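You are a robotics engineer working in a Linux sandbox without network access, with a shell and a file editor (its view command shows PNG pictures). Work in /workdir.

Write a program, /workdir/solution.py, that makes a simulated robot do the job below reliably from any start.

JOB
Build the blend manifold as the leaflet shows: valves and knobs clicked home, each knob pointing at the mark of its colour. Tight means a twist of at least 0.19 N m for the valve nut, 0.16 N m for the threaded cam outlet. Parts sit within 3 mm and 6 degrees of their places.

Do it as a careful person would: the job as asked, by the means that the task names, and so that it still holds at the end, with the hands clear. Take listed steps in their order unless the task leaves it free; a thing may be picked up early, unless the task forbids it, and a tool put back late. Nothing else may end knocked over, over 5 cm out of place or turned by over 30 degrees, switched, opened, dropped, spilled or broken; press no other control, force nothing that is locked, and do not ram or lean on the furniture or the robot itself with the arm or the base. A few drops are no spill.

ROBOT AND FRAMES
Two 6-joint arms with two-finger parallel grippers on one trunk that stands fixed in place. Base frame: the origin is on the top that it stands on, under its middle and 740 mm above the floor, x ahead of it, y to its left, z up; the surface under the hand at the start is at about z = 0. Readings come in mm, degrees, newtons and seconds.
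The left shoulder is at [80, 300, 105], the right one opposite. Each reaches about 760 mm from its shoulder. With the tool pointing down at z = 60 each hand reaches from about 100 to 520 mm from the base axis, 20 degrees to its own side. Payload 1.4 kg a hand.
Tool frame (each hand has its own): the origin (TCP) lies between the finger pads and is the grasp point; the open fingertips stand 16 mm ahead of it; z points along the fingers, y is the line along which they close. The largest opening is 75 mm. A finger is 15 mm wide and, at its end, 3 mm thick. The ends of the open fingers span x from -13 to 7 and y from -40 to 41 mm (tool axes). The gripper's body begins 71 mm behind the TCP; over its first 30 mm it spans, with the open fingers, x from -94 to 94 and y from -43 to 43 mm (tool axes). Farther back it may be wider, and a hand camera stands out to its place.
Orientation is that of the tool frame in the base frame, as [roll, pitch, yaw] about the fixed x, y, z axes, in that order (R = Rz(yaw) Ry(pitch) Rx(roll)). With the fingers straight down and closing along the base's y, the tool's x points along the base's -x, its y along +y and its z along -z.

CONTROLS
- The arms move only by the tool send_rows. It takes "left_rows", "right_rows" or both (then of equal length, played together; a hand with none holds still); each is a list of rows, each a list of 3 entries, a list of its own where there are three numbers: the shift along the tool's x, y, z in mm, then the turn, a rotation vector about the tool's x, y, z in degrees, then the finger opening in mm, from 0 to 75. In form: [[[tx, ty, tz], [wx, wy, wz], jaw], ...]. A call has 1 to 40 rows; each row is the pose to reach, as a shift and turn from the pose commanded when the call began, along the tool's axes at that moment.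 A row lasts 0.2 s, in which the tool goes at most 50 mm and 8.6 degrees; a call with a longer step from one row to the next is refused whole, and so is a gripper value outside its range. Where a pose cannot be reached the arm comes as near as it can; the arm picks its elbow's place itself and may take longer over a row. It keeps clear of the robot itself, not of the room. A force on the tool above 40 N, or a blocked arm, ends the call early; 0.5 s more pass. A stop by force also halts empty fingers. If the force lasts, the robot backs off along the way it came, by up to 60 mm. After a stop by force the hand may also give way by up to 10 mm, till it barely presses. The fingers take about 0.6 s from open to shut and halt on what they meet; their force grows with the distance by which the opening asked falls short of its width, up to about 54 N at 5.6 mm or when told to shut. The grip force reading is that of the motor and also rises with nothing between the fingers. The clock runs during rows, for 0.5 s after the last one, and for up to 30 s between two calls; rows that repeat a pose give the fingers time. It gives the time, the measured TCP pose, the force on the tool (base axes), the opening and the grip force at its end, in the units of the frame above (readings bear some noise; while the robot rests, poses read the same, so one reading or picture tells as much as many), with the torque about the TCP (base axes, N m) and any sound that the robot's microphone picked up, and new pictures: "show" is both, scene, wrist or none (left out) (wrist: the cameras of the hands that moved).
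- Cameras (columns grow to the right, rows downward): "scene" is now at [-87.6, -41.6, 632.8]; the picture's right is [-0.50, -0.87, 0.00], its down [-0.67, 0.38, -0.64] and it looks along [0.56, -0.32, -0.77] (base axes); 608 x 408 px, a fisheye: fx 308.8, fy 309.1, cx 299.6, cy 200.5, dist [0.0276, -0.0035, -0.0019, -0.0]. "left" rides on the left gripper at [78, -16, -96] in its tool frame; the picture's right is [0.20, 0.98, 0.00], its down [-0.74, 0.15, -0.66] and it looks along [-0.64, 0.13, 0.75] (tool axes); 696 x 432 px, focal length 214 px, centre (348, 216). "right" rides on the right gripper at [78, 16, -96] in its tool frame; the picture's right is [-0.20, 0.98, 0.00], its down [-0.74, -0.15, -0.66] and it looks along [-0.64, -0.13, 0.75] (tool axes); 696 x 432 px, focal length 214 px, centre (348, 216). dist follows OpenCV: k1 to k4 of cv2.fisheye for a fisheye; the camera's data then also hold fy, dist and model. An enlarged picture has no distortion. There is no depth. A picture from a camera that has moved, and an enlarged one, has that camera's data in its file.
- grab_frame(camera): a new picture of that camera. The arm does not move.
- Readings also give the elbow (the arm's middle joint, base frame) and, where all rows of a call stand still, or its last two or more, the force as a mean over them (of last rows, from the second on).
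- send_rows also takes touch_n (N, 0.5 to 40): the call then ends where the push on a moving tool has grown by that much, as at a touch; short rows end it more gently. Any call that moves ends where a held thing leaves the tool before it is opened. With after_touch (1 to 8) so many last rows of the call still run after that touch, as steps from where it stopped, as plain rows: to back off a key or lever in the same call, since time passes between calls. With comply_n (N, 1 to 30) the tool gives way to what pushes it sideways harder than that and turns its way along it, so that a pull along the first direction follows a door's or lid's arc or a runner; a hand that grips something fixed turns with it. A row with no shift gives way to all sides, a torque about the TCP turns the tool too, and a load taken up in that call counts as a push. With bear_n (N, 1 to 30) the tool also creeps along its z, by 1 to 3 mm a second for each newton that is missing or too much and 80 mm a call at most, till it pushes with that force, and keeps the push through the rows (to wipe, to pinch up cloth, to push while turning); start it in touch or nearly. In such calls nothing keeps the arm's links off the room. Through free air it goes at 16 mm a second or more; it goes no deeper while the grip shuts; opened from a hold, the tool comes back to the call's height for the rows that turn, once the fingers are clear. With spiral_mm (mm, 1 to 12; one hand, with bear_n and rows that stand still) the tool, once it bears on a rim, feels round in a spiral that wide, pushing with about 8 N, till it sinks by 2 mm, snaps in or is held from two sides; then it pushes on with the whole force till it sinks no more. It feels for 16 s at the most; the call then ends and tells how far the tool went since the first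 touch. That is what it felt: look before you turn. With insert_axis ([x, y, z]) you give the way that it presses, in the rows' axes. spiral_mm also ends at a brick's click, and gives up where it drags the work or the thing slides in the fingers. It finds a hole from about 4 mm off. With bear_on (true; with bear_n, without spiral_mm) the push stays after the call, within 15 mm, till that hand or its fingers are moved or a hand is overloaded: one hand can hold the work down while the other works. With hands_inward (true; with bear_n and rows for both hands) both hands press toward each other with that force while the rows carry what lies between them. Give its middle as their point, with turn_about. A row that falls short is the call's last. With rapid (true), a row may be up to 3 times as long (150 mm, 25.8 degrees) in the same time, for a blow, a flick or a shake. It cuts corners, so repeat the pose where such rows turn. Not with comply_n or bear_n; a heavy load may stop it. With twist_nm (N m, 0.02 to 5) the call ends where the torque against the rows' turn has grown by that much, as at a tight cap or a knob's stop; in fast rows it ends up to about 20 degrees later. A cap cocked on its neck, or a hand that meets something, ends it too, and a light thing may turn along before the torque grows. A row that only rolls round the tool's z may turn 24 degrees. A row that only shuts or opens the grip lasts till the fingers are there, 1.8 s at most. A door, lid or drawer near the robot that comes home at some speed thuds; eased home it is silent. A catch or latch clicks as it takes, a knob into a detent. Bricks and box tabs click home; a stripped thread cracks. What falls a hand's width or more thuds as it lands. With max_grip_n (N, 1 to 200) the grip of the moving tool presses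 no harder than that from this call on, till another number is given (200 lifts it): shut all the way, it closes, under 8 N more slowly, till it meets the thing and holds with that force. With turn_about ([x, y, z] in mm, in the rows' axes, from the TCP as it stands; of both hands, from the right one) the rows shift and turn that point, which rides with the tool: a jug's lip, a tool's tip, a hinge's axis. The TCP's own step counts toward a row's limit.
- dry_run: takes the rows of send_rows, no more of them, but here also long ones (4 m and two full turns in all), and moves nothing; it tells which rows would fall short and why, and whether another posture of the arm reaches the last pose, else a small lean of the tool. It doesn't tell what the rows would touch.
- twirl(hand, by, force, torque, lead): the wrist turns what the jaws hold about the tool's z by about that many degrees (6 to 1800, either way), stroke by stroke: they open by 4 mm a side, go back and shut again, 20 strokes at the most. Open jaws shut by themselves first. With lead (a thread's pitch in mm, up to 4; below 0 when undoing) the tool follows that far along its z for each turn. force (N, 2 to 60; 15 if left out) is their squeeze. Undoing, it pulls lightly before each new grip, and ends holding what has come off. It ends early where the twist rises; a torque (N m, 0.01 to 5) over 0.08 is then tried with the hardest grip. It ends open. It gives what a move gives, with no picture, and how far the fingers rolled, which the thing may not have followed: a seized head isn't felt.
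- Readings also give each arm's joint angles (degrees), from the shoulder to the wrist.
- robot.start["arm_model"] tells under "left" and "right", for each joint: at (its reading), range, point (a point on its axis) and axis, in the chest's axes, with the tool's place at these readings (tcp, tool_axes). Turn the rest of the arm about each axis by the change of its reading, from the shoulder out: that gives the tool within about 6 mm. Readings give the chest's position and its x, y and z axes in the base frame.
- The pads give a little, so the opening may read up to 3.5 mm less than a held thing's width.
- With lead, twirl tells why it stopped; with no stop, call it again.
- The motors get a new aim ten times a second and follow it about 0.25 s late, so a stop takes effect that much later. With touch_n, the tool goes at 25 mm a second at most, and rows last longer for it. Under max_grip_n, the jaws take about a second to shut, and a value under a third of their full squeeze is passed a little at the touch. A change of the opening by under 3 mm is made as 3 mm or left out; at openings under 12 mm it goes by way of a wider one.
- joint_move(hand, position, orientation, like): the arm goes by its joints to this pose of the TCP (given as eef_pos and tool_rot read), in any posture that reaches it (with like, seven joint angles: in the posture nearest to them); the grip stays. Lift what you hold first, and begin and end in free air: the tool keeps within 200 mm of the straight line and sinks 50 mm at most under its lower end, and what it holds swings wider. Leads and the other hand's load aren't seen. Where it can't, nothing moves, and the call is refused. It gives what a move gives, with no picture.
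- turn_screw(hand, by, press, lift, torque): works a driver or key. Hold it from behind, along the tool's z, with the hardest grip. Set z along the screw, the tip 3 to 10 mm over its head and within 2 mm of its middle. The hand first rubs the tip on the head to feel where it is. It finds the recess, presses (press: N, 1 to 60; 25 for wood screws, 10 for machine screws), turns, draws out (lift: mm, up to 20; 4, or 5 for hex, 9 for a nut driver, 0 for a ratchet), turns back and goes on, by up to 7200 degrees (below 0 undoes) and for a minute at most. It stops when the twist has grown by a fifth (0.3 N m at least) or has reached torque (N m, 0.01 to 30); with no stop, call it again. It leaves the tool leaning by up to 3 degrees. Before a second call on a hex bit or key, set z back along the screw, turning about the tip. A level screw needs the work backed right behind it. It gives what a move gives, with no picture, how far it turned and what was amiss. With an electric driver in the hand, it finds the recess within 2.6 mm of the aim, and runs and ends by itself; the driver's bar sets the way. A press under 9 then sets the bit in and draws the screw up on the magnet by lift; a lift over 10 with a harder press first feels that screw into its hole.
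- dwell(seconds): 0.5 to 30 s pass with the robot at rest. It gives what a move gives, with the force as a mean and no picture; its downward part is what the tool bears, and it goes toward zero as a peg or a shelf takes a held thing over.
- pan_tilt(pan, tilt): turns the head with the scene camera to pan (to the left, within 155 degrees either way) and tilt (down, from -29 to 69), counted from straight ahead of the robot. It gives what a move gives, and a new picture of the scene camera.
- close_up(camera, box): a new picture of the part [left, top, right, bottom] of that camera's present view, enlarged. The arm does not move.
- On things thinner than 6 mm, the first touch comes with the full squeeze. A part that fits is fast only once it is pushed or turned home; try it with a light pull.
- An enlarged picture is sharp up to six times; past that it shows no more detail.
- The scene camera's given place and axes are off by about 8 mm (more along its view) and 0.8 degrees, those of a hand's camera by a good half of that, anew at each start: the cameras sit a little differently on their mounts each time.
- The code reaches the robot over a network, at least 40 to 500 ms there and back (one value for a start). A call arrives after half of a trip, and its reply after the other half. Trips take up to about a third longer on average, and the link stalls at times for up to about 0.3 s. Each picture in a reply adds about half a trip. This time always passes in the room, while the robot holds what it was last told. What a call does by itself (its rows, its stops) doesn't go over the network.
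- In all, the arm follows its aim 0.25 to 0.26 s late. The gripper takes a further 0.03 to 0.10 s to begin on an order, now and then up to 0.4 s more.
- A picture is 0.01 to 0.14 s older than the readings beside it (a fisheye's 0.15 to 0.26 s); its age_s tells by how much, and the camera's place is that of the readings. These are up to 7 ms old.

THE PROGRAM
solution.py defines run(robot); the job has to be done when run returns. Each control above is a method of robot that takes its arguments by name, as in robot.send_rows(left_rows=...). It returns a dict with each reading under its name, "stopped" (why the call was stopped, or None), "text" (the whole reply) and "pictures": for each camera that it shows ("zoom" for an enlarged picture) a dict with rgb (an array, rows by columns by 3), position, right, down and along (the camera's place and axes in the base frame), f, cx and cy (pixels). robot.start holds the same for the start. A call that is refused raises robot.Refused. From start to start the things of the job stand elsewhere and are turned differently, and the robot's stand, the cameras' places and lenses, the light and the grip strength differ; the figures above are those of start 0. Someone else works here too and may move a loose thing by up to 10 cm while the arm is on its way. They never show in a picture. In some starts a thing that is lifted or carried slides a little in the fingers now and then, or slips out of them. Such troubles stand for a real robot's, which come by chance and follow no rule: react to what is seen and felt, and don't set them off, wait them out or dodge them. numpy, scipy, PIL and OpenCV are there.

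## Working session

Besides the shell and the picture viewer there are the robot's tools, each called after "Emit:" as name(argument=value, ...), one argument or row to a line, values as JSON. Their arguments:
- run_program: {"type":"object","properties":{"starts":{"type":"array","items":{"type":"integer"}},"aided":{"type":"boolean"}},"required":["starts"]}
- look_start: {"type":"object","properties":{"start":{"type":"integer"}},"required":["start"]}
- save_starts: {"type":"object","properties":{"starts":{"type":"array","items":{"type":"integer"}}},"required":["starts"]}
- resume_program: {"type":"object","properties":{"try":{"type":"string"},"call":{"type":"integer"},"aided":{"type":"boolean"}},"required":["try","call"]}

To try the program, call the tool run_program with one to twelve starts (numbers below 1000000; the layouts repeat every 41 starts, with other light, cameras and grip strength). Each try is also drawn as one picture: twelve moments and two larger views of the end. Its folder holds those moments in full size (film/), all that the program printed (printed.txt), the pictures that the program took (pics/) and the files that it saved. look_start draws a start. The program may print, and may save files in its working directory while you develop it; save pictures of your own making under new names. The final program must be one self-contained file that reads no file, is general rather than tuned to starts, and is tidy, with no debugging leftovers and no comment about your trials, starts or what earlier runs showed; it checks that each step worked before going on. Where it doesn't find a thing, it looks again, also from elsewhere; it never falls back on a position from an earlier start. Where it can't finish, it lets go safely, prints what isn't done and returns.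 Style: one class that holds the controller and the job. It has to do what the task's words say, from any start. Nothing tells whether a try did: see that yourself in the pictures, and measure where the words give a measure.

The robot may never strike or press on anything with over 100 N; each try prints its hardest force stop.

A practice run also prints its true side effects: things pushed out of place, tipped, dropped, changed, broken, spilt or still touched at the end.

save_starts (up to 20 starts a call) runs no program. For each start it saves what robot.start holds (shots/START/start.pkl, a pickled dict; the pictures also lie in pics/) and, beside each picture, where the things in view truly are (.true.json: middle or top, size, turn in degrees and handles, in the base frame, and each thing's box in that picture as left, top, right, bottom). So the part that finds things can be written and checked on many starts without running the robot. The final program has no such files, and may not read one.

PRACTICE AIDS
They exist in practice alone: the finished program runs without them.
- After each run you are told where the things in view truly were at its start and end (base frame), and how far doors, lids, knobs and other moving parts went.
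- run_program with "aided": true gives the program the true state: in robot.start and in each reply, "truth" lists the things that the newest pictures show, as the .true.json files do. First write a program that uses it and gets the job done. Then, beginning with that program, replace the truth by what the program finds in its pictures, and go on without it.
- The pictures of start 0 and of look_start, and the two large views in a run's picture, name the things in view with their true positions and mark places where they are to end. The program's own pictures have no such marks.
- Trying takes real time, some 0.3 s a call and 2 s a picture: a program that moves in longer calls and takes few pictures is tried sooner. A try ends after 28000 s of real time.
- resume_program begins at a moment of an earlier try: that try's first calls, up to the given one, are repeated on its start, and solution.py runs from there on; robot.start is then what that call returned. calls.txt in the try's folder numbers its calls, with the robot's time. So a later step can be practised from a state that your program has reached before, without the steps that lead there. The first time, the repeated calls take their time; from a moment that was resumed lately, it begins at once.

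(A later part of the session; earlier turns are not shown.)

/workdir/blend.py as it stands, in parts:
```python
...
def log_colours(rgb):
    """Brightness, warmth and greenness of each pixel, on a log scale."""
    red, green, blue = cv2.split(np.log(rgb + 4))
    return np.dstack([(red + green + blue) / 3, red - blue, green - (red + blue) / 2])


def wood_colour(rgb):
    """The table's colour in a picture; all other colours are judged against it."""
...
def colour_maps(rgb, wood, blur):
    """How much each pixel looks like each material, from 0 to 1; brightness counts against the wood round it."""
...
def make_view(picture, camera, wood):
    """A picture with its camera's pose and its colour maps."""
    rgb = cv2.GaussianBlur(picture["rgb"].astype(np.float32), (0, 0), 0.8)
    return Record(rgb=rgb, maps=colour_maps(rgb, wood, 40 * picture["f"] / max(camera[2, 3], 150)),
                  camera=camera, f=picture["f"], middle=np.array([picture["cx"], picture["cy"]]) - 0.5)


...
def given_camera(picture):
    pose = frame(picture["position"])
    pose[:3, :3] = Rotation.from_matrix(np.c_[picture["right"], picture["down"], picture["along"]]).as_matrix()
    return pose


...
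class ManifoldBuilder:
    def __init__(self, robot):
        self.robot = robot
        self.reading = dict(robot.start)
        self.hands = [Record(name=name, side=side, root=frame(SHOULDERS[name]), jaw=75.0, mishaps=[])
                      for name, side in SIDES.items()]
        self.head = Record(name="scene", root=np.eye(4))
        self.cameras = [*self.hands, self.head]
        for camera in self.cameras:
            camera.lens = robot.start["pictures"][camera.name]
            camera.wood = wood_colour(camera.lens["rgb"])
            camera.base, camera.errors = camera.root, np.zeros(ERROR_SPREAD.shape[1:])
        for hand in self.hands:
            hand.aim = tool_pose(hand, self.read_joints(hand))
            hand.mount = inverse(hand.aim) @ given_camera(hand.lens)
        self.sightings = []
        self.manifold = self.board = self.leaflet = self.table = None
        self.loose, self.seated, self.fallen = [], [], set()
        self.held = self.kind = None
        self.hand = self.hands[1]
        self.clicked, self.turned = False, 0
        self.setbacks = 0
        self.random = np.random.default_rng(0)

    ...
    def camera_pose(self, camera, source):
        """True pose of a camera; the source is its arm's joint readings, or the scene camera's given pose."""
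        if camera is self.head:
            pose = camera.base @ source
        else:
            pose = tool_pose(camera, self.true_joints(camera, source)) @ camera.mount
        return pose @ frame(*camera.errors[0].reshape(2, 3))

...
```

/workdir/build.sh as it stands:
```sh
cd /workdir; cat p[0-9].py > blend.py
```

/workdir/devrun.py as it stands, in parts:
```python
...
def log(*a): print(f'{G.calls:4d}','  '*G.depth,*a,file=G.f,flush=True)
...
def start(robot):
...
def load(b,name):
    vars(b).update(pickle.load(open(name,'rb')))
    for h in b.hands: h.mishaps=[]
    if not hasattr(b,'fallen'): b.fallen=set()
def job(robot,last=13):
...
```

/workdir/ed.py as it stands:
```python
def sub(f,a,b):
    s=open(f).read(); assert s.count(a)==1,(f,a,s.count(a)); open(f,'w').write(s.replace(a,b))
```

```bash
cd /workdir && tail -32 runs/063_start70/log.txt | cut -c1-200; cat p2.py
```

```text
  File "/workdir/blend.py", line 1874, in insist
    return step(*arguments)
  File "/workdir/devrun.py", line 25, in w
    try: r=fn(s,*a,**k)
           ~~^^^^^^^^^^
  File "/workdir/blend.py", line 1377, in prepare
    self.calibrate_arm(hand)
    ~~~~~~~~~~~~~~~~~~^^^^^^
  File "/workdir/devrun.py", line 25, in w
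    try: r=fn(s,*a,**k)
           ~~^^^^^^^^^^
  File "/workdir/blend.py", line 1326, in calibrate_arm
    self.sight_fingers(hand, jaw)
    ~~~~~~~~~~~~~~~~~~^^^^^^^^^^^
  File "/workdir/devrun.py", line 25, in w
    try: r=fn(s,*a,**k)
           ~~^^^^^^^^^^
  File "/workdir/blend.py", line 1297, in sight_fingers
    view = self.zoom(hand, carried(tool, tips.points), 12)
  File "/workdir/blend.py", line 1131, in zoom
    return self.look(hand, np.r_[middle - half, middle + half])
           ~~~~~~~~~^^^^^^^^^^^^^^^^^^^^^^^^^^^^^^^^^^^^^^^^^^^
  File "/workdir/blend.py", line 1102, in look
    view = make_view(picture, self.camera_pose(camera, source), camera.wood)
  File "/workdir/blend.py", line 389, in make_view
    return Record(rgb=rgb, maps=colour_maps(rgb, wood, 40 * picture["f"] / max(camera[2, 3], 150)),
                                ~~~~~~~~~~~^^^^^^^^^^^^^^^^^^^^^^^^^^^^^^^^^^^^^^^^^^^^^^^^^^^^^^^
  File "/workdir/blend.py", line 363, in colour_maps
    light, warm, green = cv2.split(log_colours(rgb) - wood.astype(np.float32))
                                                      ^^^^^^^^^^^
AttributeError: 'NoneType' object has no attribute 'astype'



# ---------------------------------------------------------------- pictures

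def log_colours(rgb):
    """Brightness, warmth and greenness of each pixel, on a log scale."""
    red, green, blue = cv2.split(np.log(rgb + 4))
    return np.dstack([(red + green + blue) / 3, red - blue, green - (red + blue) / 2])


def wood_colour(rgb):
    """The table's colour in a picture; all other colours are judged against it."""
    pixels = log_colours(cv2.blur(rgb.astype(np.float32), (3, 3)))[::3, ::3].reshape(-1, 3)
    light, warm, green = pixels.T
    pixels = pixels[(warm > 0.28) & (warm < 0.9) & (green > 0) & (green < 0.16) & (light > 3.8)]
    if len(pixels) < 800:
        return None
    return np.median(pixels[pixels[:, 1] > np.percentile(pixels[:, 1], 85) - 0.12], 0)


def above(value, level, width):
    return np.clip(0.5 + (value - level) / width, 0, 1)


def colour_maps(rgb, wood, blur):
    """How much each pixel looks like each material, from 0 to 1; brightness counts against the wood round it."""
    def smoothed(image):
        small = cv2.resize(image, (width // 8, height // 8), interpolation=cv2.INTER_AREA)
        return cv2.resize(cv2.GaussianBlur(small, (0, 0), blur / 8), (width, height))

    light, warm, green = cv2.split(log_colours(rgb) - wood.astype(np.float32))
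    is_wood = ((abs(warm) < 0.1) & (abs(green) < 0.06)).astype(np.float32)
    height, width = light.shape
    light = light - smoothed(light * is_wood) / (smoothed(is_wood) + 0.08)
    lit = above(light, -1.5, 0.4)
    plain = above(-abs(green + 0.04), -0.14, 0.1)
    black = above(-light - 1.5 * warm, 0.85, 0.4) * above(-light, 0.2, 0.2)
    return {
        "wood": above(-abs(warm), -0.17, 0.12) * plain * above(light, -0.9, 0.3),
        "white": (above(-abs(warm + 0.36), -0.17, 0.12) * plain
                  * above(light - 1.5 * np.maximum(-0.4 - warm, 0), -0.15, 0.3)),
        "black": np.maximum(black * above(warm, -0.5, 0.12) * plain, above(-light, 1.15, 0.3)),
        "glossy black": plain * (above(-abs(warm + 0.36), -0.2, 0.12) * above(-light, 0.05, 0.3)
                                 + above(-light - 4 * warm.clip(0), 0.65, 0.3)),
        "hole": above(-light, 1.0, 0.8),
        "grey": above(-warm, 0.3, 0.4) * above(light, -0.95, 0.4) * above(-light, -0.15, 0.4) * above(warm, -0.9, 0.2),
        "brass": above(warm + 2 * green, 0.35, 0.4) * above(warm, 0.1, 0.2) * lit,
        "blue": above(-warm, 0.9, 0.4) * above(-green, -0.15, 0.1) * lit,
        "yellow": above(warm + 2 * green, 0.9, 0.8) * above(green, 0.12, 0.1) * lit,
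        "green": above(green, 0.17, 0.25) * above(-warm, 0.1, 0.2) * lit,
    }


def make_view(picture, camera, wood):
    """A picture with its camera's pose and its colour maps."""
    rgb = cv2.GaussianBlur(picture["rgb"].astype(np.float32), (0, 0), 0.8)
    return Record(rgb=rgb, maps=colour_maps(rgb, wood, 40 * picture["f"] / max(camera[2, 3], 150)),
                  camera=camera, f=picture["f"], middle=np.array([picture["cx"], picture["cy"]]) - 0.5)


def seen_from(view, pose):
    """The same view with all places counted in the frame of this pose."""
    return Record(**{**vars(view), "camera": inverse(pose) @ view.camera})


def given_camera(picture):
    pose = frame(picture["position"])
    pose[:3, :3] = Rotation.from_matrix(np.c_[picture["right"], picture["down"], picture["along"]]).as_matrix()
    return pose


def pixels_of(view, points):
    """Where points given in the camera's frame show in the picture."""
    return view.middle + view.f * points[..., :2] / np.maximum(points[..., 2:], 4)


def project(view, points):
    return pixels_of(view, carried(inverse(view.camera), points))


def on_plane(view, pixels, height):
    """The points at this height that show at these pixels."""
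    flat = (np.asarray(pixels, float) - view.middle) / view.f
    rays = np.concatenate([flat, np.ones(flat.shape[:-1] + (1,))], -1) @ view.camera[:3, :3].T
    eye = view.camera[:3, 3]
    return eye + rays * ((height - eye[2]) / np.minimum(rays[..., 2:], -1e-3))


def visible(pixels, hidden):
    height, width = hidden.shape
    inside = (pixels > 2).all(-1) & (pixels < (width - 3, height - 3)).all(-1)
    index = np.clip(pixels, 0, (width - 1, height - 1)).astype(int)
    return inside & ~hidden[index[..., 1], index[..., 0]]


def fill_hull(image, pixels, value):
    corners = cv2.convexHull((np.clip(pixels, -2e4, 2e4) * 16).astype(np.int32))
    cv2.fillConvexPoly(image, corners, value, cv2.LINE_8, 4)


def silhouette(view, solids, pose, margin):
    """The pixels of these solids, grown by a margin in mm."""
    mask, into_camera = np.zeros(view.rgb.shape[:2], np.uint8), inverse(view.camera) @ pose
    for solid in solids:
        points = carried(into_camera, solid.points)
        if points[:, 2].min() < 5:
            ahead, behind = points[points[:, 2] >= 5], points[points[:, 2] < 5]
            share = (ahead[:, None, 2:] - 5) / (ahead[:, None, 2:] - behind[None, :, 2:])
            points = np.vstack([ahead, (ahead[:, None] + share * (behind[None] - ahead[:, None])).reshape(-1, 3)])
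        if len(points):
            fill_hull(mask, pixels_of(view, (points[:, None] + circle(margin, 0, count=6)).reshape(-1, 3)), 1)
    return mask > 0


def facing_prints(view, model, pose):
    """The prints that the camera sees; a hole only counts where it is seen from well above."""
    eye, prints = carried(inverse(pose), view.camera[:3, 3]), []
    for patch in model.prints:
        middle = patch.points.mean(0)
        steepness = (eye - middle)[2] / distance(eye, middle) * (-1 if middle[2] < 0 else 1)
        if steepness > (0.7 if patch.colour == "hole" else 0.2):
            prints.append(patch)
    return prints


def outline(view, model, pose, with_solids=True):
    """Points on the model's visible edges: place, outward direction in the picture, and colour."""
    into_camera = inverse(view.camera) @ pose
    solids, prints = model.solids if with_solids else [], facing_prints(view, model, pose)
    found, hulls = [], []
    for item in solids + prints:
        pixels = pixels_of(view, carried(into_camera, item.points))
        order = cv2.convexHull(pixels.astype(np.float32), returnPoints=False)[:, 0]
        order = np.r_[order, order[0]]
        steps = np.diff(pixels[order], axis=0)
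        normals = np.c_[steps[:, 1], -steps[:, 0]] / (np.linalg.norm(steps, axis=1, keepdims=True) + 1e-9)
        run = np.r_[0, np.cumsum(np.linalg.norm(np.diff(item.points[order], axis=0), axis=1))]
        stations = (np.arange(count := int(np.clip(run[-1] / 1.5, 30, 120))) + 0.5) * run[-1] / count
        points = np.stack([np.interp(stations, run, item.points[order, axis]) for axis in range(3)], 1)
        found.append((points, normals[np.searchsorted(run, stations) - 1], item.colour))
        hulls.append((normals, (normals * pixels[order[:-1]]).sum(1)))
    edges = []
    for number, (points, normals, colour) in enumerate(found):
        keep = np.ones(len(points), bool)
        if number < len(solids):
            beyond = pixels_of(view, carried(into_camera, points)) + 1.5 * normals
            for other, (sides, levels) in enumerate(hulls[:len(solids)]):
                if other != number:
                    keep &= (beyond @ sides.T - levels).max(1) > 0
        edges.append((points[keep], normals[keep], np.full(keep.sum(), colour, "U8")))
    if not edges:
        return np.zeros((0, 3)), np.zeros((0, 2)), np.zeros(0, "U8")
    return tuple(np.concatenate(column) for column in zip(*edges))


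def find_edges(view, hidden, pixels, normals, colours, reach, sharp):
    """How far along each normal the picture's edge lies, and whether there is one."""
    steps = np.arange(-reach - 2, reach + 2.01, 0.5)
    grid = (pixels[:, None] + steps[:, None] * normals[:, None]).astype(np.float32)
    match = np.zeros(grid.shape[:2], np.float32)
    for colour in set(colours) - {"any"}:
        rows = colours == colour
        match[rows] = cv2.remap(view.maps[colour], grid[rows], None, cv2.INTER_LINEAR)
    strength = match[:, :-6] - match[:, 6:]
    if sharp:
        rgb = cv2.remap(view.rgb, grid, None, cv2.INTER_CUBIC)
        brightness = np.linalg.norm(rgb, axis=2).mean(1, keepdims=True)
        contrast = np.linalg.norm(rgb[:, :-6] - rgb[:, 6:], axis=2) / (0.45 * brightness + 10)
        plausible = (colours == "any") | (match[:, :len(steps) // 2].max(1) > 0.35)
        strength = contrast * plausible[:, None]
    steps = steps[3:-3]
    best = np.clip(np.argmax(strength * np.exp(-0.4 * (steps / reach) ** 2), 1), 1, len(steps) - 2)
    before, peak, after = (strength[np.arange(len(best)), best + k] for k in (-1, 0, 1))
    shift = steps[best] + 0.25 * np.clip((before - after) / np.minimum(before - 2 * peak + after, -1e-6), -2, 2)
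    return shift, (peak > 0.22) & visible(pixels + shift[:, None] * normals, hidden)


def fit_edges(view, hidden, model, pose, spread, reach=3, with_solids=True, pivot=None):
    """Fits a model's pose to the edges that lie within reach of its outline.

    The spread is the doubt about the first pose, as shifts and turns about the pivot along the base axes.
    The result's support is the share of the visible outline that lies on edges.
    """
    pivot = pose[:3, 3] if pivot is None else pivot
    prior, total = np.diag(1 / np.array(spread, float) ** 2), np.zeros(6)
    for width in [w for w in (8, 6, 4, 3, 1.5, 0.8, 0.5, 0.5) if w <= reach]:
        points, normals, colours = outline(view, model, pose, with_solids)
        world = carried(pose, points)
        local = carried(inverse(view.camera), world)
        shown = (local[:, 2] > 15) & visible(pixels_of(view, local), hidden)
        if shown.sum() < 12:
            return Record(pose=pose, support=0.0, hits=0, information=np.zeros((6, 6)))
        world, local, normals, colours = world[shown], local[shown], normals[shown], colours[shown]
        scale = view.f / local[:, 2]
        window = max(2.0, round(width * np.median(scale)))
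        shifts, good = find_edges(view, hidden, pixels_of(view, local), normals, colours, window, width < 1)
        across = np.c_[normals, -(normals * local[:, :2]).sum(1) / local[:, 2]] @ view.camera[:3, :3].T
        rows = np.c_[across, np.radians(np.cross(world - pivot - total[:3], across))][good]
        gaps, widths = (shifts / scale)[good], np.maximum(width / 3, 0.45 / scale)[good]
        step = np.zeros(6)
        for _ in range(5):
            weights = 0.25 / widths ** 2 / (1 + ((gaps - rows @ step) / widths) ** 2) ** 1.5
            information = rows.T @ (rows * weights[:, None])
            step = np.linalg.solve(information + prior, rows.T @ (gaps * weights) - prior @ total)
        about = frame(pivot + total[:3])
        pose = nudged(about, step) @ inverse(about) @ pose
        total += step
    hits = int((abs(gaps - rows @ step) < np.maximum(2 * widths, 0.55)).sum())
    return Record(pose=pose, support=hits / shown.sum(), hits=hits, information=information)
```

```bash
cd /workdir && ls runs/063_start70/pics | head -8; ls runs/063_start70 shots | head -40 | tr '\n' ' '; python - <<'E'
import cv2,glob,numpy as np
fs=sorted(glob.glob('runs/063_start70/pics/000*png')); print(fs)
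ims=[cv2.resize(cv2.imread(f),(464,288)) for f in fs]
cv2.imwrite('m1.png',np.hstack(ims))
E
```

```text
000_left.json
000_left.png
000_right.json
000_right.png
000_scene.json
000_scene.png
005_scene.json
005_scene.png
runs/063_start70: calls.txt film film.png fits log.txt pics printed.txt solution.py  shots: 0 1 10 11 12 123010 123011 12304 12305 13 14 15 16 17 18 19 2 20 21 22 23 24 25 26 27 28 29 3 4 ['runs/063_start70/pics/000_left.png', 'runs/063_start70/pics/000_right.png', 'runs/063_start70/pics/000_scene.png']
```

View /workdir/m1.png

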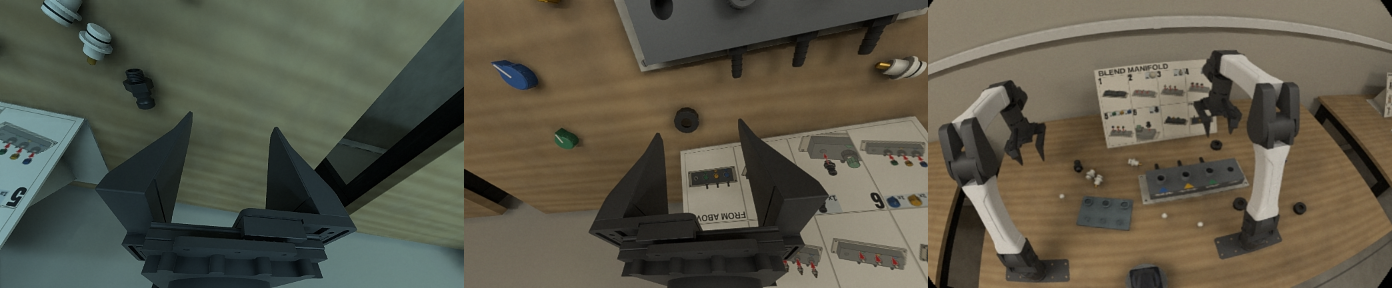

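Emit:
save_starts(
  starts=[70,86,87,88,89,90,91,92,93,94,95,96,97,98,99,100,101,102,103,104],
)

```text
shots/70: start.pkl, pics/000_scene.true.json, pics/000_right.true.json, pics/000_left.true.json
shots/86: start.pkl, pics/000_scene.true.json, pics/000_right.true.json, pics/000_left.true.json
shots/87: start.pkl, pics/000_scene.true.json, pics/000_right.true.json, pics/000_left.true.json
shots/88: start.pkl, pics/000_scene.true.json, pics/000_right.true.json, pics/000_left.true.json
shots/89: start.pkl, pics/000_scene.true.json, pics/000_right.true.json, pics/000_left.true.json
shots/90: start.pkl, pics/000_scene.true.json, pics/000_right.true.json, pics/000_left.true.json
shots/91: start.pkl, pics/000_scene.true.json, pics/000_right.true.json, pics/000_left.true.json
shots/92: start.pkl, pics/000_scene.true.json, pics/000_right.true.json, pics/000_left.true.json
shots/93: start.pkl, pics/000_scene.true.json, pics/000_right.true.json, pics/000_left.true.json
shots/94: start.pkl, pics/000_scene.true.json, pics/000_right.true.json, pics/000_left.true.json
shots/95: start.pkl, pics/000_scene.true.json, pics/000_right.true.json, pics/000_left.true.json
shots/96: start.pkl, pics/000_scene.true.json, pics/000_right.true.json, pics/000_left.true.json
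shots/97: start.pkl, pics/000_scene.true.json, pics/000_right.true.json, pics/000_left.true.json
shots/98: start.pkl, pics/000_scene.true.json, pics/000_right.true.json, pics/000_left.true.json
shots/99: start.pkl, pics/000_scene.true.json, pics/000_right.true.json, pics/000_left.true.json
shots/100: start.pkl, pics/000_scene.true.json, pics/000_right.true.json, pics/000_left.true.json
shots/101: start.pkl, pics/000_scene.true.json, pics/000_right.true.json, pics/000_left.true.json
shots/102: start.pkl, pics/000_scene.true.json, pics/000_right.true.json, pics/000_left.true.json
shots/103: start.pkl, pics/000_scene.true.json, pics/000_right.true.json, pics/000_left.true.json
shots/104: start.pkl, pics/000_scene.true.json, pics/000_right.true.json, pics/000_left.true.json
```

Emit:
save_starts(
  starts=[105,106,107,108,109,110,111,123,124,125,126,127,128,129,130,131,132,133,134,135],
)

```text
shots/105: start.pkl, pics/000_scene.true.json, pics/000_right.true.json, pics/000_left.true.json
shots/106: start.pkl, pics/000_scene.true.json, pics/000_right.true.json, pics/000_left.true.json
shots/107: start.pkl, pics/000_scene.true.json, pics/000_right.true.json, pics/000_left.true.json
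shots/108: start.pkl, pics/000_scene.true.json, pics/000_right.true.json, pics/000_left.true.json
shots/109: start.pkl, pics/000_scene.true.json, pics/000_right.true.json, pics/000_left.true.json
shots/110: start.pkl, pics/000_scene.true.json, pics/000_right.true.json, pics/000_left.true.json
shots/111: start.pkl, pics/000_scene.true.json, pics/000_right.true.json, pics/000_left.true.json
shots/123: start.pkl, pics/000_scene.true.json, pics/000_right.true.json, pics/000_left.true.json
shots/124: start.pkl, pics/000_scene.true.json, pics/000_right.true.json, pics/000_left.true.json
shots/125: start.pkl, pics/000_scene.true.json, pics/000_right.true.json, pics/000_left.true.json
shots/126: start.pkl, pics/000_scene.true.json, pics/000_right.true.json, pics/000_left.true.json
shots/127: start.pkl, pics/000_scene.true.json, pics/000_right.true.json, pics/000_left.true.json
shots/128: start.pkl, pics/000_scene.true.json, pics/000_right.true.json, pics/000_left.true.json
shots/129: start.pkl, pics/000_scene.true.json, pics/000_right.true.json, pics/000_left.true.json
shots/130: start.pkl, pics/000_scene.true.json, pics/000_right.true.json, pics/000_left.true.json
shots/131: start.pkl, pics/000_scene.true.json, pics/000_right.true.json, pics/000_left.true.json
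shots/132: start.pkl, pics/000_scene.true.json, pics/000_right.true.json, pics/000_left.true.json
shots/133: start.pkl, pics/000_scene.true.json, pics/000_right.true.json, pics/000_left.true.json
shots/134: start.pkl, pics/000_scene.true.json, pics/000_right.true.json, pics/000_left.true.json
shots/135: start.pkl, pics/000_scene.true.json, pics/000_right.true.json, pics/000_left.true.json
```

Emit:
save_starts(
  starts=[136,137,138,139,140,141,142,143,144,145,146,147,148,149,150,151,152,164,165,166],
)

```text
shots/136: start.pkl, pics/000_scene.true.json, pics/000_right.true.json, pics/000_left.true.json
shots/137: start.pkl, pics/000_scene.true.json, pics/000_right.true.json, pics/000_left.true.json
shots/138: start.pkl, pics/000_scene.true.json, pics/000_right.true.json, pics/000_left.true.json
shots/139: start.pkl, pics/000_scene.true.json, pics/000_right.true.json, pics/000_left.true.json
shots/140: start.pkl, pics/000_scene.true.json, pics/000_right.true.json, pics/000_left.true.json
shots/141: start.pkl, pics/000_scene.true.json, pics/000_right.true.json, pics/000_left.true.json
shots/142: start.pkl, pics/000_scene.true.json, pics/000_right.true.json, pics/000_left.true.json
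shots/143: start.pkl, pics/000_scene.true.json, pics/000_right.true.json, pics/000_left.true.json
shots/144: start.pkl, pics/000_scene.true.json, pics/000_right.true.json, pics/000_left.true.json
shots/145: start.pkl, pics/000_scene.true.json, pics/000_right.true.json, pics/000_left.true.json
shots/146: start.pkl, pics/000_scene.true.json, pics/000_right.true.json, pics/000_left.true.json
shots/147: start.pkl, pics/000_scene.true.json, pics/000_right.true.json, pics/000_left.true.json
shots/148: start.pkl, pics/000_scene.true.json, pics/000_right.true.json, pics/000_left.true.json
shots/149: start.pkl, pics/000_scene.true.json, pics/000_right.true.json, pics/000_left.true.json
shots/150: start.pkl, pics/000_scene.true.json, pics/000_right.true.json, pics/000_left.true.json
shots/151: start.pkl, pics/000_scene.true.json, pics/000_right.true.json, pics/000_left.true.json
shots/152: start.pkl, pics/000_scene.true.json, pics/000_right.true.json, pics/000_left.true.json
shots/164: start.pkl, pics/000_scene.true.json, pics/000_right.true.json, pics/000_left.true.json
shots/165: start.pkl, pics/000_scene.true.json, pics/000_right.true.json, pics/000_left.true.json
shots/166: start.pkl, pics/000_scene.true.json, pics/000_right.true.json, pics/000_left.true.json
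```

Emit:
save_starts(
  starts=[167,168,169,170,171,172,173,174,175,176,177,178,179,180,181,182,183,184,185,186],
)

```text
shots/167: start.pkl, pics/000_scene.true.json, pics/000_right.true.json, pics/000_left.true.json
shots/168: start.pkl, pics/000_scene.true.json, pics/000_right.true.json, pics/000_left.true.json
shots/169: start.pkl, pics/000_scene.true.json, pics/000_right.true.json, pics/000_left.true.json
shots/170: start.pkl, pics/000_scene.true.json, pics/000_right.true.json, pics/000_left.true.json
shots/171: start.pkl, pics/000_scene.true.json, pics/000_right.true.json, pics/000_left.true.json
shots/172: start.pkl, pics/000_scene.true.json, pics/000_right.true.json, pics/000_left.true.json
shots/173: start.pkl, pics/000_scene.true.json, pics/000_right.true.json, pics/000_left.true.json
shots/174: start.pkl, pics/000_scene.true.json, pics/000_right.true.json, pics/000_left.true.json
shots/175: start.pkl, pics/000_scene.true.json, pics/000_right.true.json, pics/000_left.true.json
shots/176: start.pkl, pics/000_scene.true.json, pics/000_right.true.json, pics/000_left.true.json
shots/177: start.pkl, pics/000_scene.true.json, pics/000_right.true.json, pics/000_left.true.json
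shots/178: start.pkl, pics/000_scene.true.json, pics/000_right.true.json, pics/000_left.true.json
shots/179: start.pkl, pics/000_scene.true.json, pics/000_right.true.json, pics/000_left.true.json
shots/180: start.pkl, pics/000_scene.true.json, pics/000_right.true.json, pics/000_left.true.json
shots/181: start.pkl, pics/000_scene.true.json, pics/000_right.true.json, pics/000_left.true.json
shots/182: start.pkl, pics/000_scene.true.json, pics/000_right.true.json, pics/000_left.true.json
shots/183: start.pkl, pics/000_scene.true.json, pics/000_right.true.json, pics/000_left.true.json
shots/184: start.pkl, pics/000_scene.true.json, pics/000_right.true.json, pics/000_left.true.json
shots/185: start.pkl, pics/000_scene.true.json, pics/000_right.true.json, pics/000_left.true.json
shots/186: start.pkl, pics/000_scene.true.json, pics/000_right.true.json, pics/000_left.true.json
```

```bash
cd /workdir && cat > t73.py <<'E'
import glob,cv2,numpy as np,os
from blend import log_colours,wood_colour
np.set_printoptions(precision=2,suppress=True,linewidth=160)
def new(rgb):
    pixels = log_colours(cv2.blur(rgb.astype(np.float32), (3, 3)))[::3, ::3].reshape(-1, 3)
    pixels = pixels[pixels[:, 0] > np.percentile(pixels[:, 0], 25)]
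    return np.median(pixels[pixels[:, 1] > np.percentile(pixels[:, 1], 90) - 0.12], 0)
seen={}
for d in glob.glob('shots/*')+glob.glob('runs/0[4-6]*_start*'):
    n=d.split('start')[-1].split('/')[-1]
    if os.path.exists(d+'/pics/000_scene.png') and os.path.exists(d+'/pics/000_left.png') and (d[0]=='s' or os.path.exists(d+'/state_0_93.pkl') or glob.glob(d+'/state_0_*')): seen.setdefault(int(n),d)
print(len(seen))
R=[]
for n,d in sorted(seen.items()):
    for c in ('left','right','scene'):
        rgb=cv2.imread(f'{d}/pics/000_{c}.png')[:,:,::-1]; o=wood_colour(rgb); w=new(rgb)
        R.append((n,c,w,np.full(3,np.nan) if o is None else o,d,(rgb.max(2)>=254).mean()))
import pickle; pickle.dump(R,open('woods.pkl','wb'))
W=np.array([r[2] for r in R]); O=np.array([r[3] for r in R])
print('new pct'); print(np.percentile(W,[0,1,5,50,95,99,100],axis=0).T)
print('diff'); print(np.nanpercentile(W-O,[0,1,5,50,95,99,100],axis=0).T, np.isnan(O[:,0]).sum())
for r in R:
    if not (abs(r[2]-r[3])<(0.15,0.025,0.012)).all(): print(r[0],r[1],r[2],r[3])
for k in range(3):
    i=np.argsort(W[:,k]); print(k,'low',[(R[j][0],R[j][1][0]) for j in i[:5]],'high',[(R[j][0],R[j][1][0]) for j in i[-5:]])
E
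python t73.py
```

```text
162
new pct
[[ 4.32  4.39  4.48  4.67  4.9   4.97  5.05]
 [ 0.09  0.39  0.44  0.55  0.65  0.69  1.79]
 [-0.08  0.03  0.04  0.07  0.09  0.1   0.15]]
diff
[[-0.    0.    0.    0.01  0.04  0.06  0.06]
 [-0.01 -0.01 -0.01 -0.    0.    0.    0.  ]
 [-0.   -0.   -0.   -0.    0.    0.    0.  ]] 2
70 left [4.55 0.09 0.15] [nan nan nan]
87 left [ 4.63  1.79 -0.08] [nan nan nan]
0 low [(4, 'r'), (43, 'l'), (60, 'r'), (173, 'r'), (43, 'r')] high [(8, 's'), (87, 's'), (165, 's'), (69, 's'), (99, 's')]
1 low [(70, 'l'), (124, 'r'), (26, 'r'), (60, 'r'), (820014, 'r')] high [(103, 's'), (8, 'r'), (58, 'l'), (63, 's'), (87, 'l')]
2 low [(87, 'l'), (109, 'l'), (103, 'l'), (103, 's'), (52, 'r')] high [(410013, 'l'), (174, 's'), (8, 's'), (58, 's'), (70, 'l')]
```

```bash
cd /workdir && cat > t74.py <<'E'
import pickle,cv2,numpy as np
R=pickle.load(open('woods.pkl','rb')); np.set_printoptions(precision=2,suppress=True,linewidth=160)
S=[]
for n,c,w,o,d,sat in R:
    g=cv2.imread(f'{d}/pics/000_{c}.png').astype(np.float32).mean(2); l=np.log(g+4)
    gx=np.hypot(cv2.Sobel(l,5,1,0),cv2.Sobel(l,5,0,1)); b=cv2.GaussianBlur(l,(0,0),1.5); gb=np.hypot(cv2.Sobel(b,5,1,0),cv2.Sobel(b,5,0,1))
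    m=gb>np.percentile(gb,98); S.append((gx[m].mean()/gb[m].mean(), np.median(abs(g-cv2.blur(g,(3,3)))), g.mean(), sat*100, np.percentile(g,2), np.percentile(g,99)))
S=np.array(S); sc=np.array([r[1]=='scene' for r in R])
for name,m in (('wrist',~sc),('scene',sc)):
    print(name); print(np.percentile(S[m],[0,1,5,50,95,99,100],axis=0).T)
    for k in range(5):
        i=np.flatnonzero(m)[np.argsort(S[m,k])]; print(k,'low',[f'{R[j][0]}{R[j][1][0]}' for j in i[:3]],'high',[f'{R[j][0]}{R[j][1][0]}' for j in i[-3:]])
ims=[cv2.resize(cv2.imread(f'shots/87/pics/000_{c}.png'),(464,288)) for c in ('left','right','scene')]
cv2.imwrite('m1.png',np.hstack(ims))
E
python t74.py
```

```text
wrist
[[  1.37   1.38   1.41   1.57   1.81   1.87   1.95]
 [  0.37   0.38   0.41   0.74   1.29   1.4    1.44]
 [ 63.11  70.25  74.62  90.76 116.71 124.75 128.57]
 [  0.     0.     0.     0.     0.03   0.7   40.71]
 [  4.     4.67   5.67  11.33  25.33  29.59  33.33]
 [113.   120.   130.67 170.17 210.9  231.54 238.67]]
0 low ['48l', '178l', '89l'] high ['65l', '410013r', '69r']
1 low ['61l', '93l', '139l'] high ['91r', '10r', '984018r']
2 low ['43l', '124l', '4r'] high ['902016r', '82r', '105r']
3 low ['168l', '146r', '164r'] high ['20r', '105r', '87l']
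4 low ['1l', '43l', '134l'] high ['24r', '902017r', '15r']
scene
[[  1.42   1.47   1.5    1.56   1.66   1.69   1.7 ]
 [  0.48   0.52   0.52   0.81   1.41   1.5    1.56]
 [ 85.79  86.45  89.05 105.74 129.09 137.58 145.74]
 [  0.     0.     0.     0.     0.56   1.22   1.41]
 [ 12.67  13.54  15.33  25.5   36.6   43.46  45.33]
 [144.67 166.2  174.34 198.17 237.2  248.19 253.33]]
0 low ['186s', '170s', '1s'] high ['24s', '101s', '56s']
1 low ['820015s', '1s', '136s'] high ['8202s', '176s', '173s']
2 low ['984019s', '134s', '181s'] high ['87s', '69s', '99s']
3 low ['0s', '1s', '2s'] high ['99s', '165s', '902017s']
4 low ['22s', '149s', '92s'] high ['82s', '186s', '69s']
```

View /workdir/m1.png

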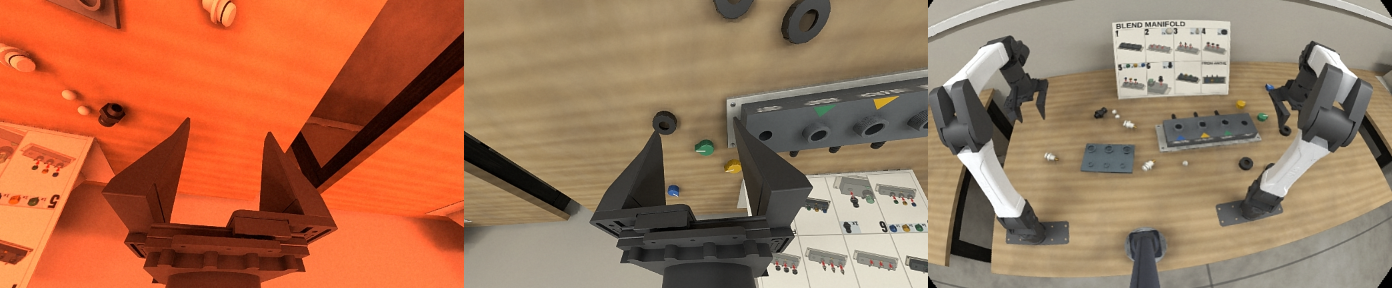

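```bash
cd /workdir && ls runs/063_start70/pics | tail -6; cat shots/87/pics/000_left.json | cut -c1-400; cat > solution.py <<'E'
import numpy as np, cv2
def run(robot):
    ims=[robot.start['pictures']['left']['rgb']]
    ims.append(robot.grab_frame(camera='left')['pictures']['left']['rgb'])
    robot.send_rows(left_rows=[[[0,0,-8*k],[0,0,0],75] for k in range(1,11)])
    robot.dwell(seconds=10)
    ims.append(robot.grab_frame(camera='left')['pictures']['left']['rgb'])
    robot.send_rows(left_rows=[[[6*k,-8*k,0],[0,0,6*k],75] for k in range(1,16)])
    robot.dwell(seconds=10)
    ims.append(robot.grab_frame(camera='left')['pictures']['left']['rgb'])
    ims.append(robot.close_up(camera='left',box=[200,20,500,206])['pictures']['zoom']['rgb'])
    ims.append(robot.close_up(camera='left',box=[300,100,420,175])['pictures']['zoom']['rgb'])
    ims=[cv2.resize(i[:,:,::-1],(464,288)) for i in ims]
    cv2.imwrite('casts.png',np.vstack([np.hstack(ims[:3]),np.hstack(ims[3:])]))
E
```

```text
049_zoom.json
049_zoom.png
051_zoom.json
051_zoom.png
061_zoom.json
061_zoom.png
{"position": [318.9, 282.1, 228.7], "right": [-0.2093, 0.9778, -0.0025], "down": [0.7399, 0.16, 0.6534], "along": [0.6393, 0.1349, -0.7571], "f": 213.6, "cx": 348.0, "cy": 216.0, "age_s": 0.027}
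```

Emit:
run_program(
  starts=[87,70],
)

```text
start 87: the program ran to its end; ended at 28 s after 9 calls; force stops 0; side effects: none; picture: runs/068_start87/film.png
truly, at the start (base frame, mm): check ball middle [464.0, 44.0, 8.0], turned -35.0 degrees; check ball middle [490.0, 54.0, 8.0], turned 176.0 degrees; metering valve middle [313.0, 262.0, 12.0], turned 12.0 degrees; valve nut middle [173.0, -412.0, 9.0], turned -55.0 degrees; blue knob middle [563.0, -583.0, 10.0], turned 119.0 degrees; metering valve middle [414.0, 3.0, 12.0], turned -147.0 degrees; valve nut middle [210.0, -331.0, 9.0], turned 45.0 degrees; yellow knob middle [472.0, -412.0, 10.0], turned 15.0 degrees; metering valve middle [248.0, -40.0, 14.0], turned -53.0 degrees; valve nut middle [322.0, -536.0, 9.0], turned 54.0 degrees; green knob middle [397.0, -472.0, 10.0], turned -9.0 degrees; threaded cam outlet middle [485.0, 102.0, 14.0], turned 49.0 degrees; manifold parts board middle [294.0, 81.0, 9.0], turned -100.0 degrees
truly, at the end (base frame, mm): check ball middle [464.0, 44.0, 8.0], turned -35.0 degrees; check ball middle [490.0, 54.0, 8.0], turned 176.0 degrees; check ball middle [241.0, -145.0, 8.0], turned -77.0 degrees; metering valve middle [313.0, 262.0, 12.0], turned 12.0 degrees; valve nut middle [173.0, -412.0, 9.0], turned -55.0 degrees; blue knob middle [563.0, -583.0, 10.0], turned 119.0 degrees; metering valve middle [414.0, 3.0, 12.0], turned -147.0 degrees; valve nut middle [210.0, -331.0, 9.0], turned 45.0 degrees; yellow knob middle [472.0, -412.0, 10.0], turned 15.0 degrees; metering valve middle [248.0, -40.0, 14.0], turned -53.0 degrees; valve nut middle [322.0, -536.0, 9.0], turned 54.0 degrees; green knob middle [397.0, -472.0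, 10.0], turned -9.0 degrees; threaded cam outlet middle [485.0, 102.0, 14.0], turned 49.0 degrees; manifold parts board middle [294.0, 81.0, 9.0], turned -100.0 degrees

start 70: the program ran to its end; ended at 27 s after 9 calls; force stops 0; side effects: none; picture: runs/068_start70/film.png
truly, at the start (base frame, mm): metering valve middle [351.0, 102.0, 11.0], turned 120.0 degrees; valve nut middle [444.0, -325.0, 9.0], turned 71.0 degrees; blue knob middle [327.0, -552.0, 10.0], turned -67.0 degrees; metering valve middle [387.0, 122.0, 14.0], turned 61.0 degrees; valve nut middle [184.0, -313.0, 9.0], turned -94.0 degrees; yellow knob middle [255.0, -437.0, 10.0], turned 180.0 degrees; metering valve middle [411.0, -25.0, 12.0], turned -105.0 degrees; valve nut middle [112.0, -506.0, 9.0], turned 37.0 degrees; green knob middle [442.0, -568.0, 10.0], turned -94.0 degrees; threaded cam outlet middle [425.0, 169.0, 14.0], turned 101.0 degrees; leaflet middle [606.0, -143.0, 133.0], turned -88.0 degrees; manifold parts board middle [234.0, 87.0, 9.0], turned -104.0 degrees
truly, at the end (base frame, mm): check ball middle [310.0, 222.0, 8.0], turned 43.0 degrees; metering valve middle [351.0, 102.0, 11.0], turned 120.0 degrees; valve nut middle [444.0, -325.0, 9.0], turned 71.0 degrees; blue knob middle [327.0, -552.0, 10.0], turned -67.0 degrees; metering valve middle [387.0, 122.0, 14.0], turned 61.0 degrees; valve nut middle [184.0, -313.0, 9.0], turned -94.0 degrees; yellow knob middle [255.0, -437.0, 10.0], turned 180.0 degrees; metering valve middle [411.0, -25.0, 12.0], turned -105.0 degrees; valve nut middle [112.0, -506.0, 9.0], turned 37.0 degrees; green knob middle [442.0, -568.0, 10.0], turned -94.0 degrees; threaded cam outlet middle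 [425.0, 169.0, 14.0], turned 101.0 degrees; manifold parts board middle [234.0, 87.0, 9.0], turned -104.0 degrees; leaflet middle [606.0, -143.0, 133.0], turned -88.0 degrees
```

```bash
cd /workdir && cp stub_job.txt solution.py && python -c "
import cv2,numpy as np
cv2.imwrite('m1.png',cv2.resize(np.vstack([cv2.imread(f'runs/068_start{n}/casts.png') for n in (87,70)]),None,fx=.75,fy=.75,interpolation=cv2.INTER_AREA))"
```

```text
(no output)
```

View /workdir/m1.png

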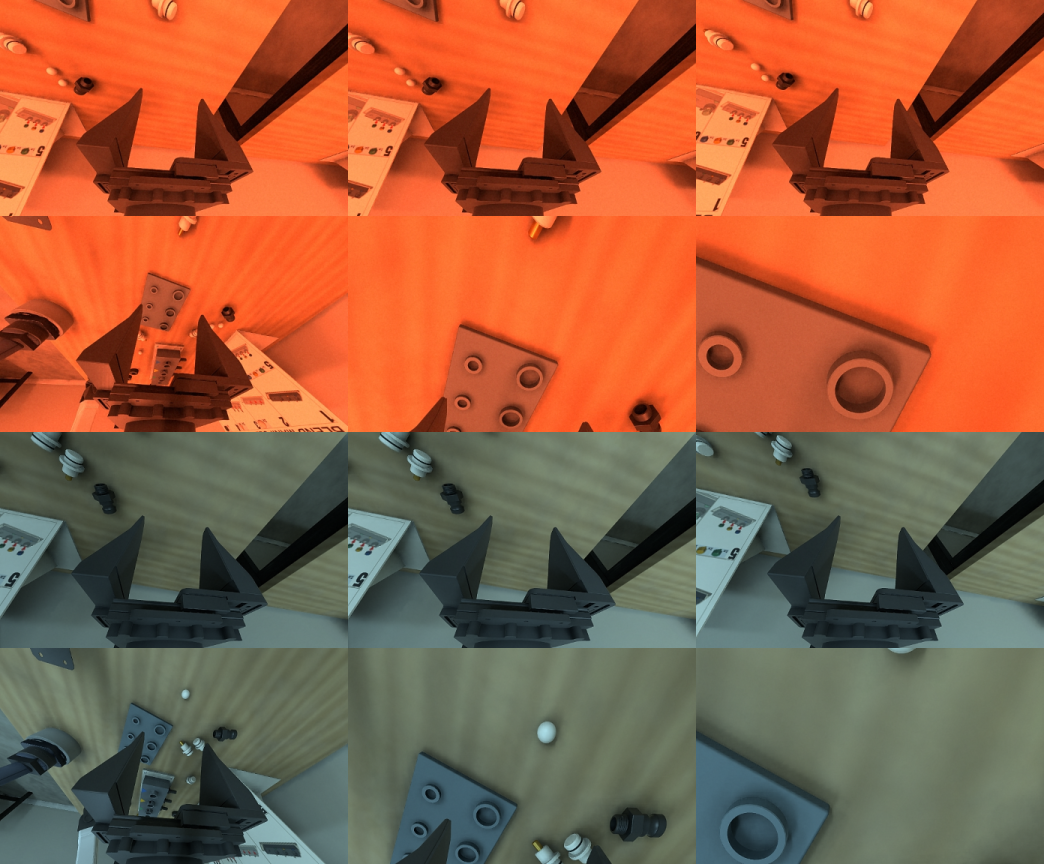

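```bash
cd /workdir && python - <<'E'
import cv2,numpy as np,glob
np.set_printoptions(precision=2,suppress=True,linewidth=160)
print([f.split('/')[-1] for f in sorted(glob.glob('runs/068_start87/pics/*png'))])
im=cv2.imread('shots/87/pics/000_left.png')[:,:,::-1].astype(np.float32); im=cv2.GaussianBlur(im,(0,0),1.5)
for n,(x,y) in dict(wood=(200,100),wood2=(400,80),wood3=(100,40),woodfar=(400,260),valve=(325,15),valve2=(30,88),ball=(103,143),leaf=(60,300),wall=(600,380),wall2=(150,400),finger=(230,280),board=(105,20),floor=(560,120),outlet=(168,172)).items():
    p=im[y,x]; l=np.log(p+4); print(n,p,'R-G %.2f G-B %.2f'%(l[0]-l[1],l[1]-l[2]))
r,g,b=im.reshape(-1,3).T
for lo in range(20,130,10):
    m=(g>lo)&(g<lo+10); print(lo,m.sum(),np.percentile(r[m],[5,50,95]),np.percentile(b[m],[5,50,95]))
E
```

```text
['000_left.png', '000_right.png', '000_scene.png', '001_left.png', '005_left.png', '009_left.png', '010_zoom.png', '011_zoom.png']
wood [254.45  89.3   37.19] R-G 1.02 G-B 0.82
wood2 [253.07 109.18  46.3 ] R-G 0.82 G-B 0.81
wood3 [253.54  99.07  42.74] R-G 0.92 G-B 0.79
woodfar [85.67 28.23  9.88] R-G 1.02 G-B 0.84
valve [245.86 121.51  67.71] R-G 0.69 G-B 0.56
valve2 [253.53 139.78  80.7 ] R-G 0.58 G-B 0.53
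ball [254.61 153.5   90.36] R-G 0.50 G-B 0.51
leaf [236.36 127.11  77.74] R-G 0.61 G-B 0.47
wall [253.76 122.67  66.58] R-G 0.71 G-B 0.58
wall2 [253.88 112.39  61.25] R-G 0.80 G-B 0.58
finger [88.29 30.49 13.8 ] R-G 0.98 G-B 0.66
board [215.17  74.61  31.28] R-G 1.03 G-B 0.80
floor [151.96  56.97  26.95] R-G 0.94 G-B 0.68
outlet [102.86  40.23  23.94] R-G 0.88 G-B 0.46
20 7269 [66.95 78.41 90.31] [ 6.59 10.85 14.28]
30 25545 [ 87.96  99.37 111.82] [11.65 15.98 20.2 ]
40 19718 [108.29 121.34 139.26] [16.   21.2  26.18]
50 15679 [130.08 150.89 171.81] [17.97 26.29 31.  ]
60 15727 [156.03 170.99 193.3 ] [24.05 32.38 35.76]
70 11870 [173.75 199.19 231.52] [28.82 35.19 42.36]
80 20587 [195.41 243.47 253.83] [32.26 36.14 48.16]
90 42395 [228.39 253.85 254.6 ] [37.07 40.57 51.9 ]
100 50237 [249.52 254.04 254.67] [41.91 45.11 58.4 ]
110 38564 [250.94 254.08 254.67] [47.19 50.88 65.78]
120 23261 [251.41 254.1  254.68] [54.31 67.7  70.52]
```

```bash
cd /workdir && grep -n "log_colours\|wood_colour\|\.wood\|make_view\|\.rgb" p?.py | cut -c1-150 && python - <<'E'
from ed import sub
sub('p2.py','''def log_colours(rgb):
    """Brightness, warmth and greenness of each pixel, on a log scale."""
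    red, green, blue = cv2.split(np.log(rgb + 4))
    return np.dstack([(red + green + blue) / 3, red - blue, green - (red + blue) / 2])


def wood_colour(rgb):
    """The table's colour in a picture; all other colours are judged against it."""
    pixels = log_colours(cv2.blur(rgb.astype(np.float32), (3, 3)))[::3, ::3].reshape(-1, 3)
    light, warm, green = pixels.T
    pixels = pixels[(warm > 0.28) & (warm < 0.9) & (green > 0) & (green < 0.16) & (light > 3.8)]
    if len(pixels) < 800:
        return None
    return np.median(pixels[pixels[:, 1] > np.percentile(pixels[:, 1], 85) - 0.12], 0)
''','''# This mix of the logs of red, green and blue is the same for wood and for every grey.
PLAIN_MIX = np.float32([1, -1.64, 0.64])
OVEREXPOSED = 215


def log_colours(rgb, palette):
    """Brightness, warmth and greenness on a log scale. A channel that a cast washes out is reckoned from the others."""
    logs = np.log(rgb + 4)
    if palette.washed_out.any():
        lacks = (palette.mix - logs @ PLAIN_MIX)[..., None] / PLAIN_MIX
        logs += lacks.clip(0) * (palette.washed_out & (rgb > OVEREXPOSED))
    red, green, blue = cv2.split(logs)
    return np.dstack([(red + green + blue) / 3, red - blue, green - (red + blue) / 2])


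def palette_of(picture):
    """How a camera shows colours. They are judged against the table's, the warmest that fills much of its picture."""
    rgb = cv2.blur(picture["rgb"].astype(np.float32), (3, 3))[::3, ::3]
    lit = rgb[(rgb.max(2) < OVEREXPOSED) & (rgb.mean(2) > 50)]
    palette = Record(washed_out=(rgb > OVEREXPOSED).mean((0, 1)) > 0.2, mix=np.median(np.log(lit + 4) @ PLAIN_MIX))
    pixels = log_colours(rgb, palette).reshape(-1, 3)
    pixels = pixels[pixels[:, 0] > np.percentile(pixels[:, 0], 25)]
    palette.wood = np.median(pixels[pixels[:, 1] > np.percentile(pixels[:, 1], 90) - 0.12], 0)
    return palette
''')
sub('p2.py','def colour_maps(rgb, wood, blur):','def colour_maps(rgb, palette, blur):')
sub('p2.py','cv2.split(log_colours(rgb) - wood.astype(np.float32))','cv2.split(log_colours(rgb, palette) - palette.wood)')
sub('p2.py','def make_view(picture, camera, wood):','def make_view(picture, camera, palette):')
sub('p2.py','colour_maps(rgb, wood, 40','colour_maps(rgb, palette, 40')
sub('p5.py','camera.wood = wood_colour(camera.lens["rgb"])','camera.palette = palette_of(camera.lens)')
sub('p5.py','self.camera_pose(camera, source), camera.wood)','self.camera_pose(camera, source), camera.palette)')
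sub('devrun.py',"    if not hasattr(b,'fallen')","    for c in b.cameras: c.palette=palette_of(c.lens)\n    if not hasattr(b,'fallen')")
E
sh build.sh; cat > t75.py <<'E'
import pickle,cv2,numpy as np,json
from blend import *
np.set_printoptions(precision=2,suppress=True,linewidth=160)
R=pickle.load(open('woods.pkl','rb')); sh=[]; D=[]
for n,c,w,o,d,sat in R:
    rgb=cv2.imread(f'{d}/pics/000_{c}.png')[:,:,::-1]; p=palette_of({'rgb':rgb}); sh.append((rgb>215).mean((0,1)).max()); D.append(p.wood-o)
    if p.washed_out.any() or np.isnan(o[0]): print(n,c,p,p.wood.dtype)
print(np.sort(sh)[-6:]); print(np.nanpercentile(D,[0,50,100],axis=0).T)
rows=[]
for n,fs in ((87,('000_left','010_zoom')),(70,('000_left','010_zoom'))):
    p=palette_of({'rgb':cv2.imread(f'runs/068_start{n}/pics/000_left.png')[:,:,::-1]}); row=[]
    for f in fs:
        pic=json.load(open(f'runs/068_start{n}/pics/{f}.json')); pic['rgb']=cv2.imread(f'runs/068_start{n}/pics/{f}.png')[:,:,::-1]
        v=make_view(pic,given_camera(pic),p); m=v.maps
        col={'wood':(60,120,170),'grey':(130,110,110),'black':(20,0,60),'white':(255,255,255),'brass':(0,160,255),'yellow':(0,255,255),'blue':(255,0,0),'green':(0,255,0)}
        im=np.zeros(v.rgb.shape)+(200,0,200)
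        for k,cc in col.items(): im=im*(1-m[k][...,None].clip(0,1))+m[k][...,None].clip(0,1)*cc
        row.append(cv2.resize(im,(580,360)))
    rows.append(np.hstack(row))
cv2.imwrite('m1.png',np.vstack(rows))
E
python t75.py
```

```text
p2.py:5:def log_colours(rgb):
p2.py:11:def wood_colour(rgb):
p2.py:13:    pixels = log_colours(cv2.blur(rgb.astype(np.float32), (3, 3)))[::3, ::3].reshape(-1, 3)
p2.py:31:    light, warm, green = cv2.split(log_colours(rgb) - wood.astype(np.float32))
p2.py:54:def make_view(picture, camera, wood):
p2.py:103:    mask, into_camera = np.zeros(view.rgb.shape[:2], np.uint8), inverse(view.camera) @ pose
p2.py:166:        rgb = cv2.remap(view.rgb, grid, None, cv2.INTER_CUBIC)
p3.py:79:    inside, outside = (cv2.remap(np.log(view.rgb + 4), ring, None, cv2.INTER_LINEAR) for ring in (inner, outer))
p5.py:26:            camera.wood = wood_colour(camera.lens["rgb"])
p5.py:233:        view = make_view(picture, self.camera_pose(camera, source), camera.wood)
p6.py:147:            ratio = np.median(view.rgb[top]) / np.median(view.rgb[rim])
70 left namespace(washed_out=array([False, False, False]), mix=np.float32(-0.22425401), wood=array([4.55, 0.09, 0.15], dtype=float32)) float32
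87 left namespace(washed_out=array([ True, False, False]), mix=np.float32(0.51756483), wood=array([ 4.73,  1.85, -0.11], dtype=float32)) float32
[0.09 0.1  0.1  0.1  0.11 0.64]
[[-0.    0.01  0.06]
 [-0.01 -0.    0.  ]
 [-0.   -0.    0.  ]][ WARN:0@9.750] global loadsave.cpp:1063 imwrite_ Unsupported depth image for selected encoder is fallbacked to CV_8U.
```

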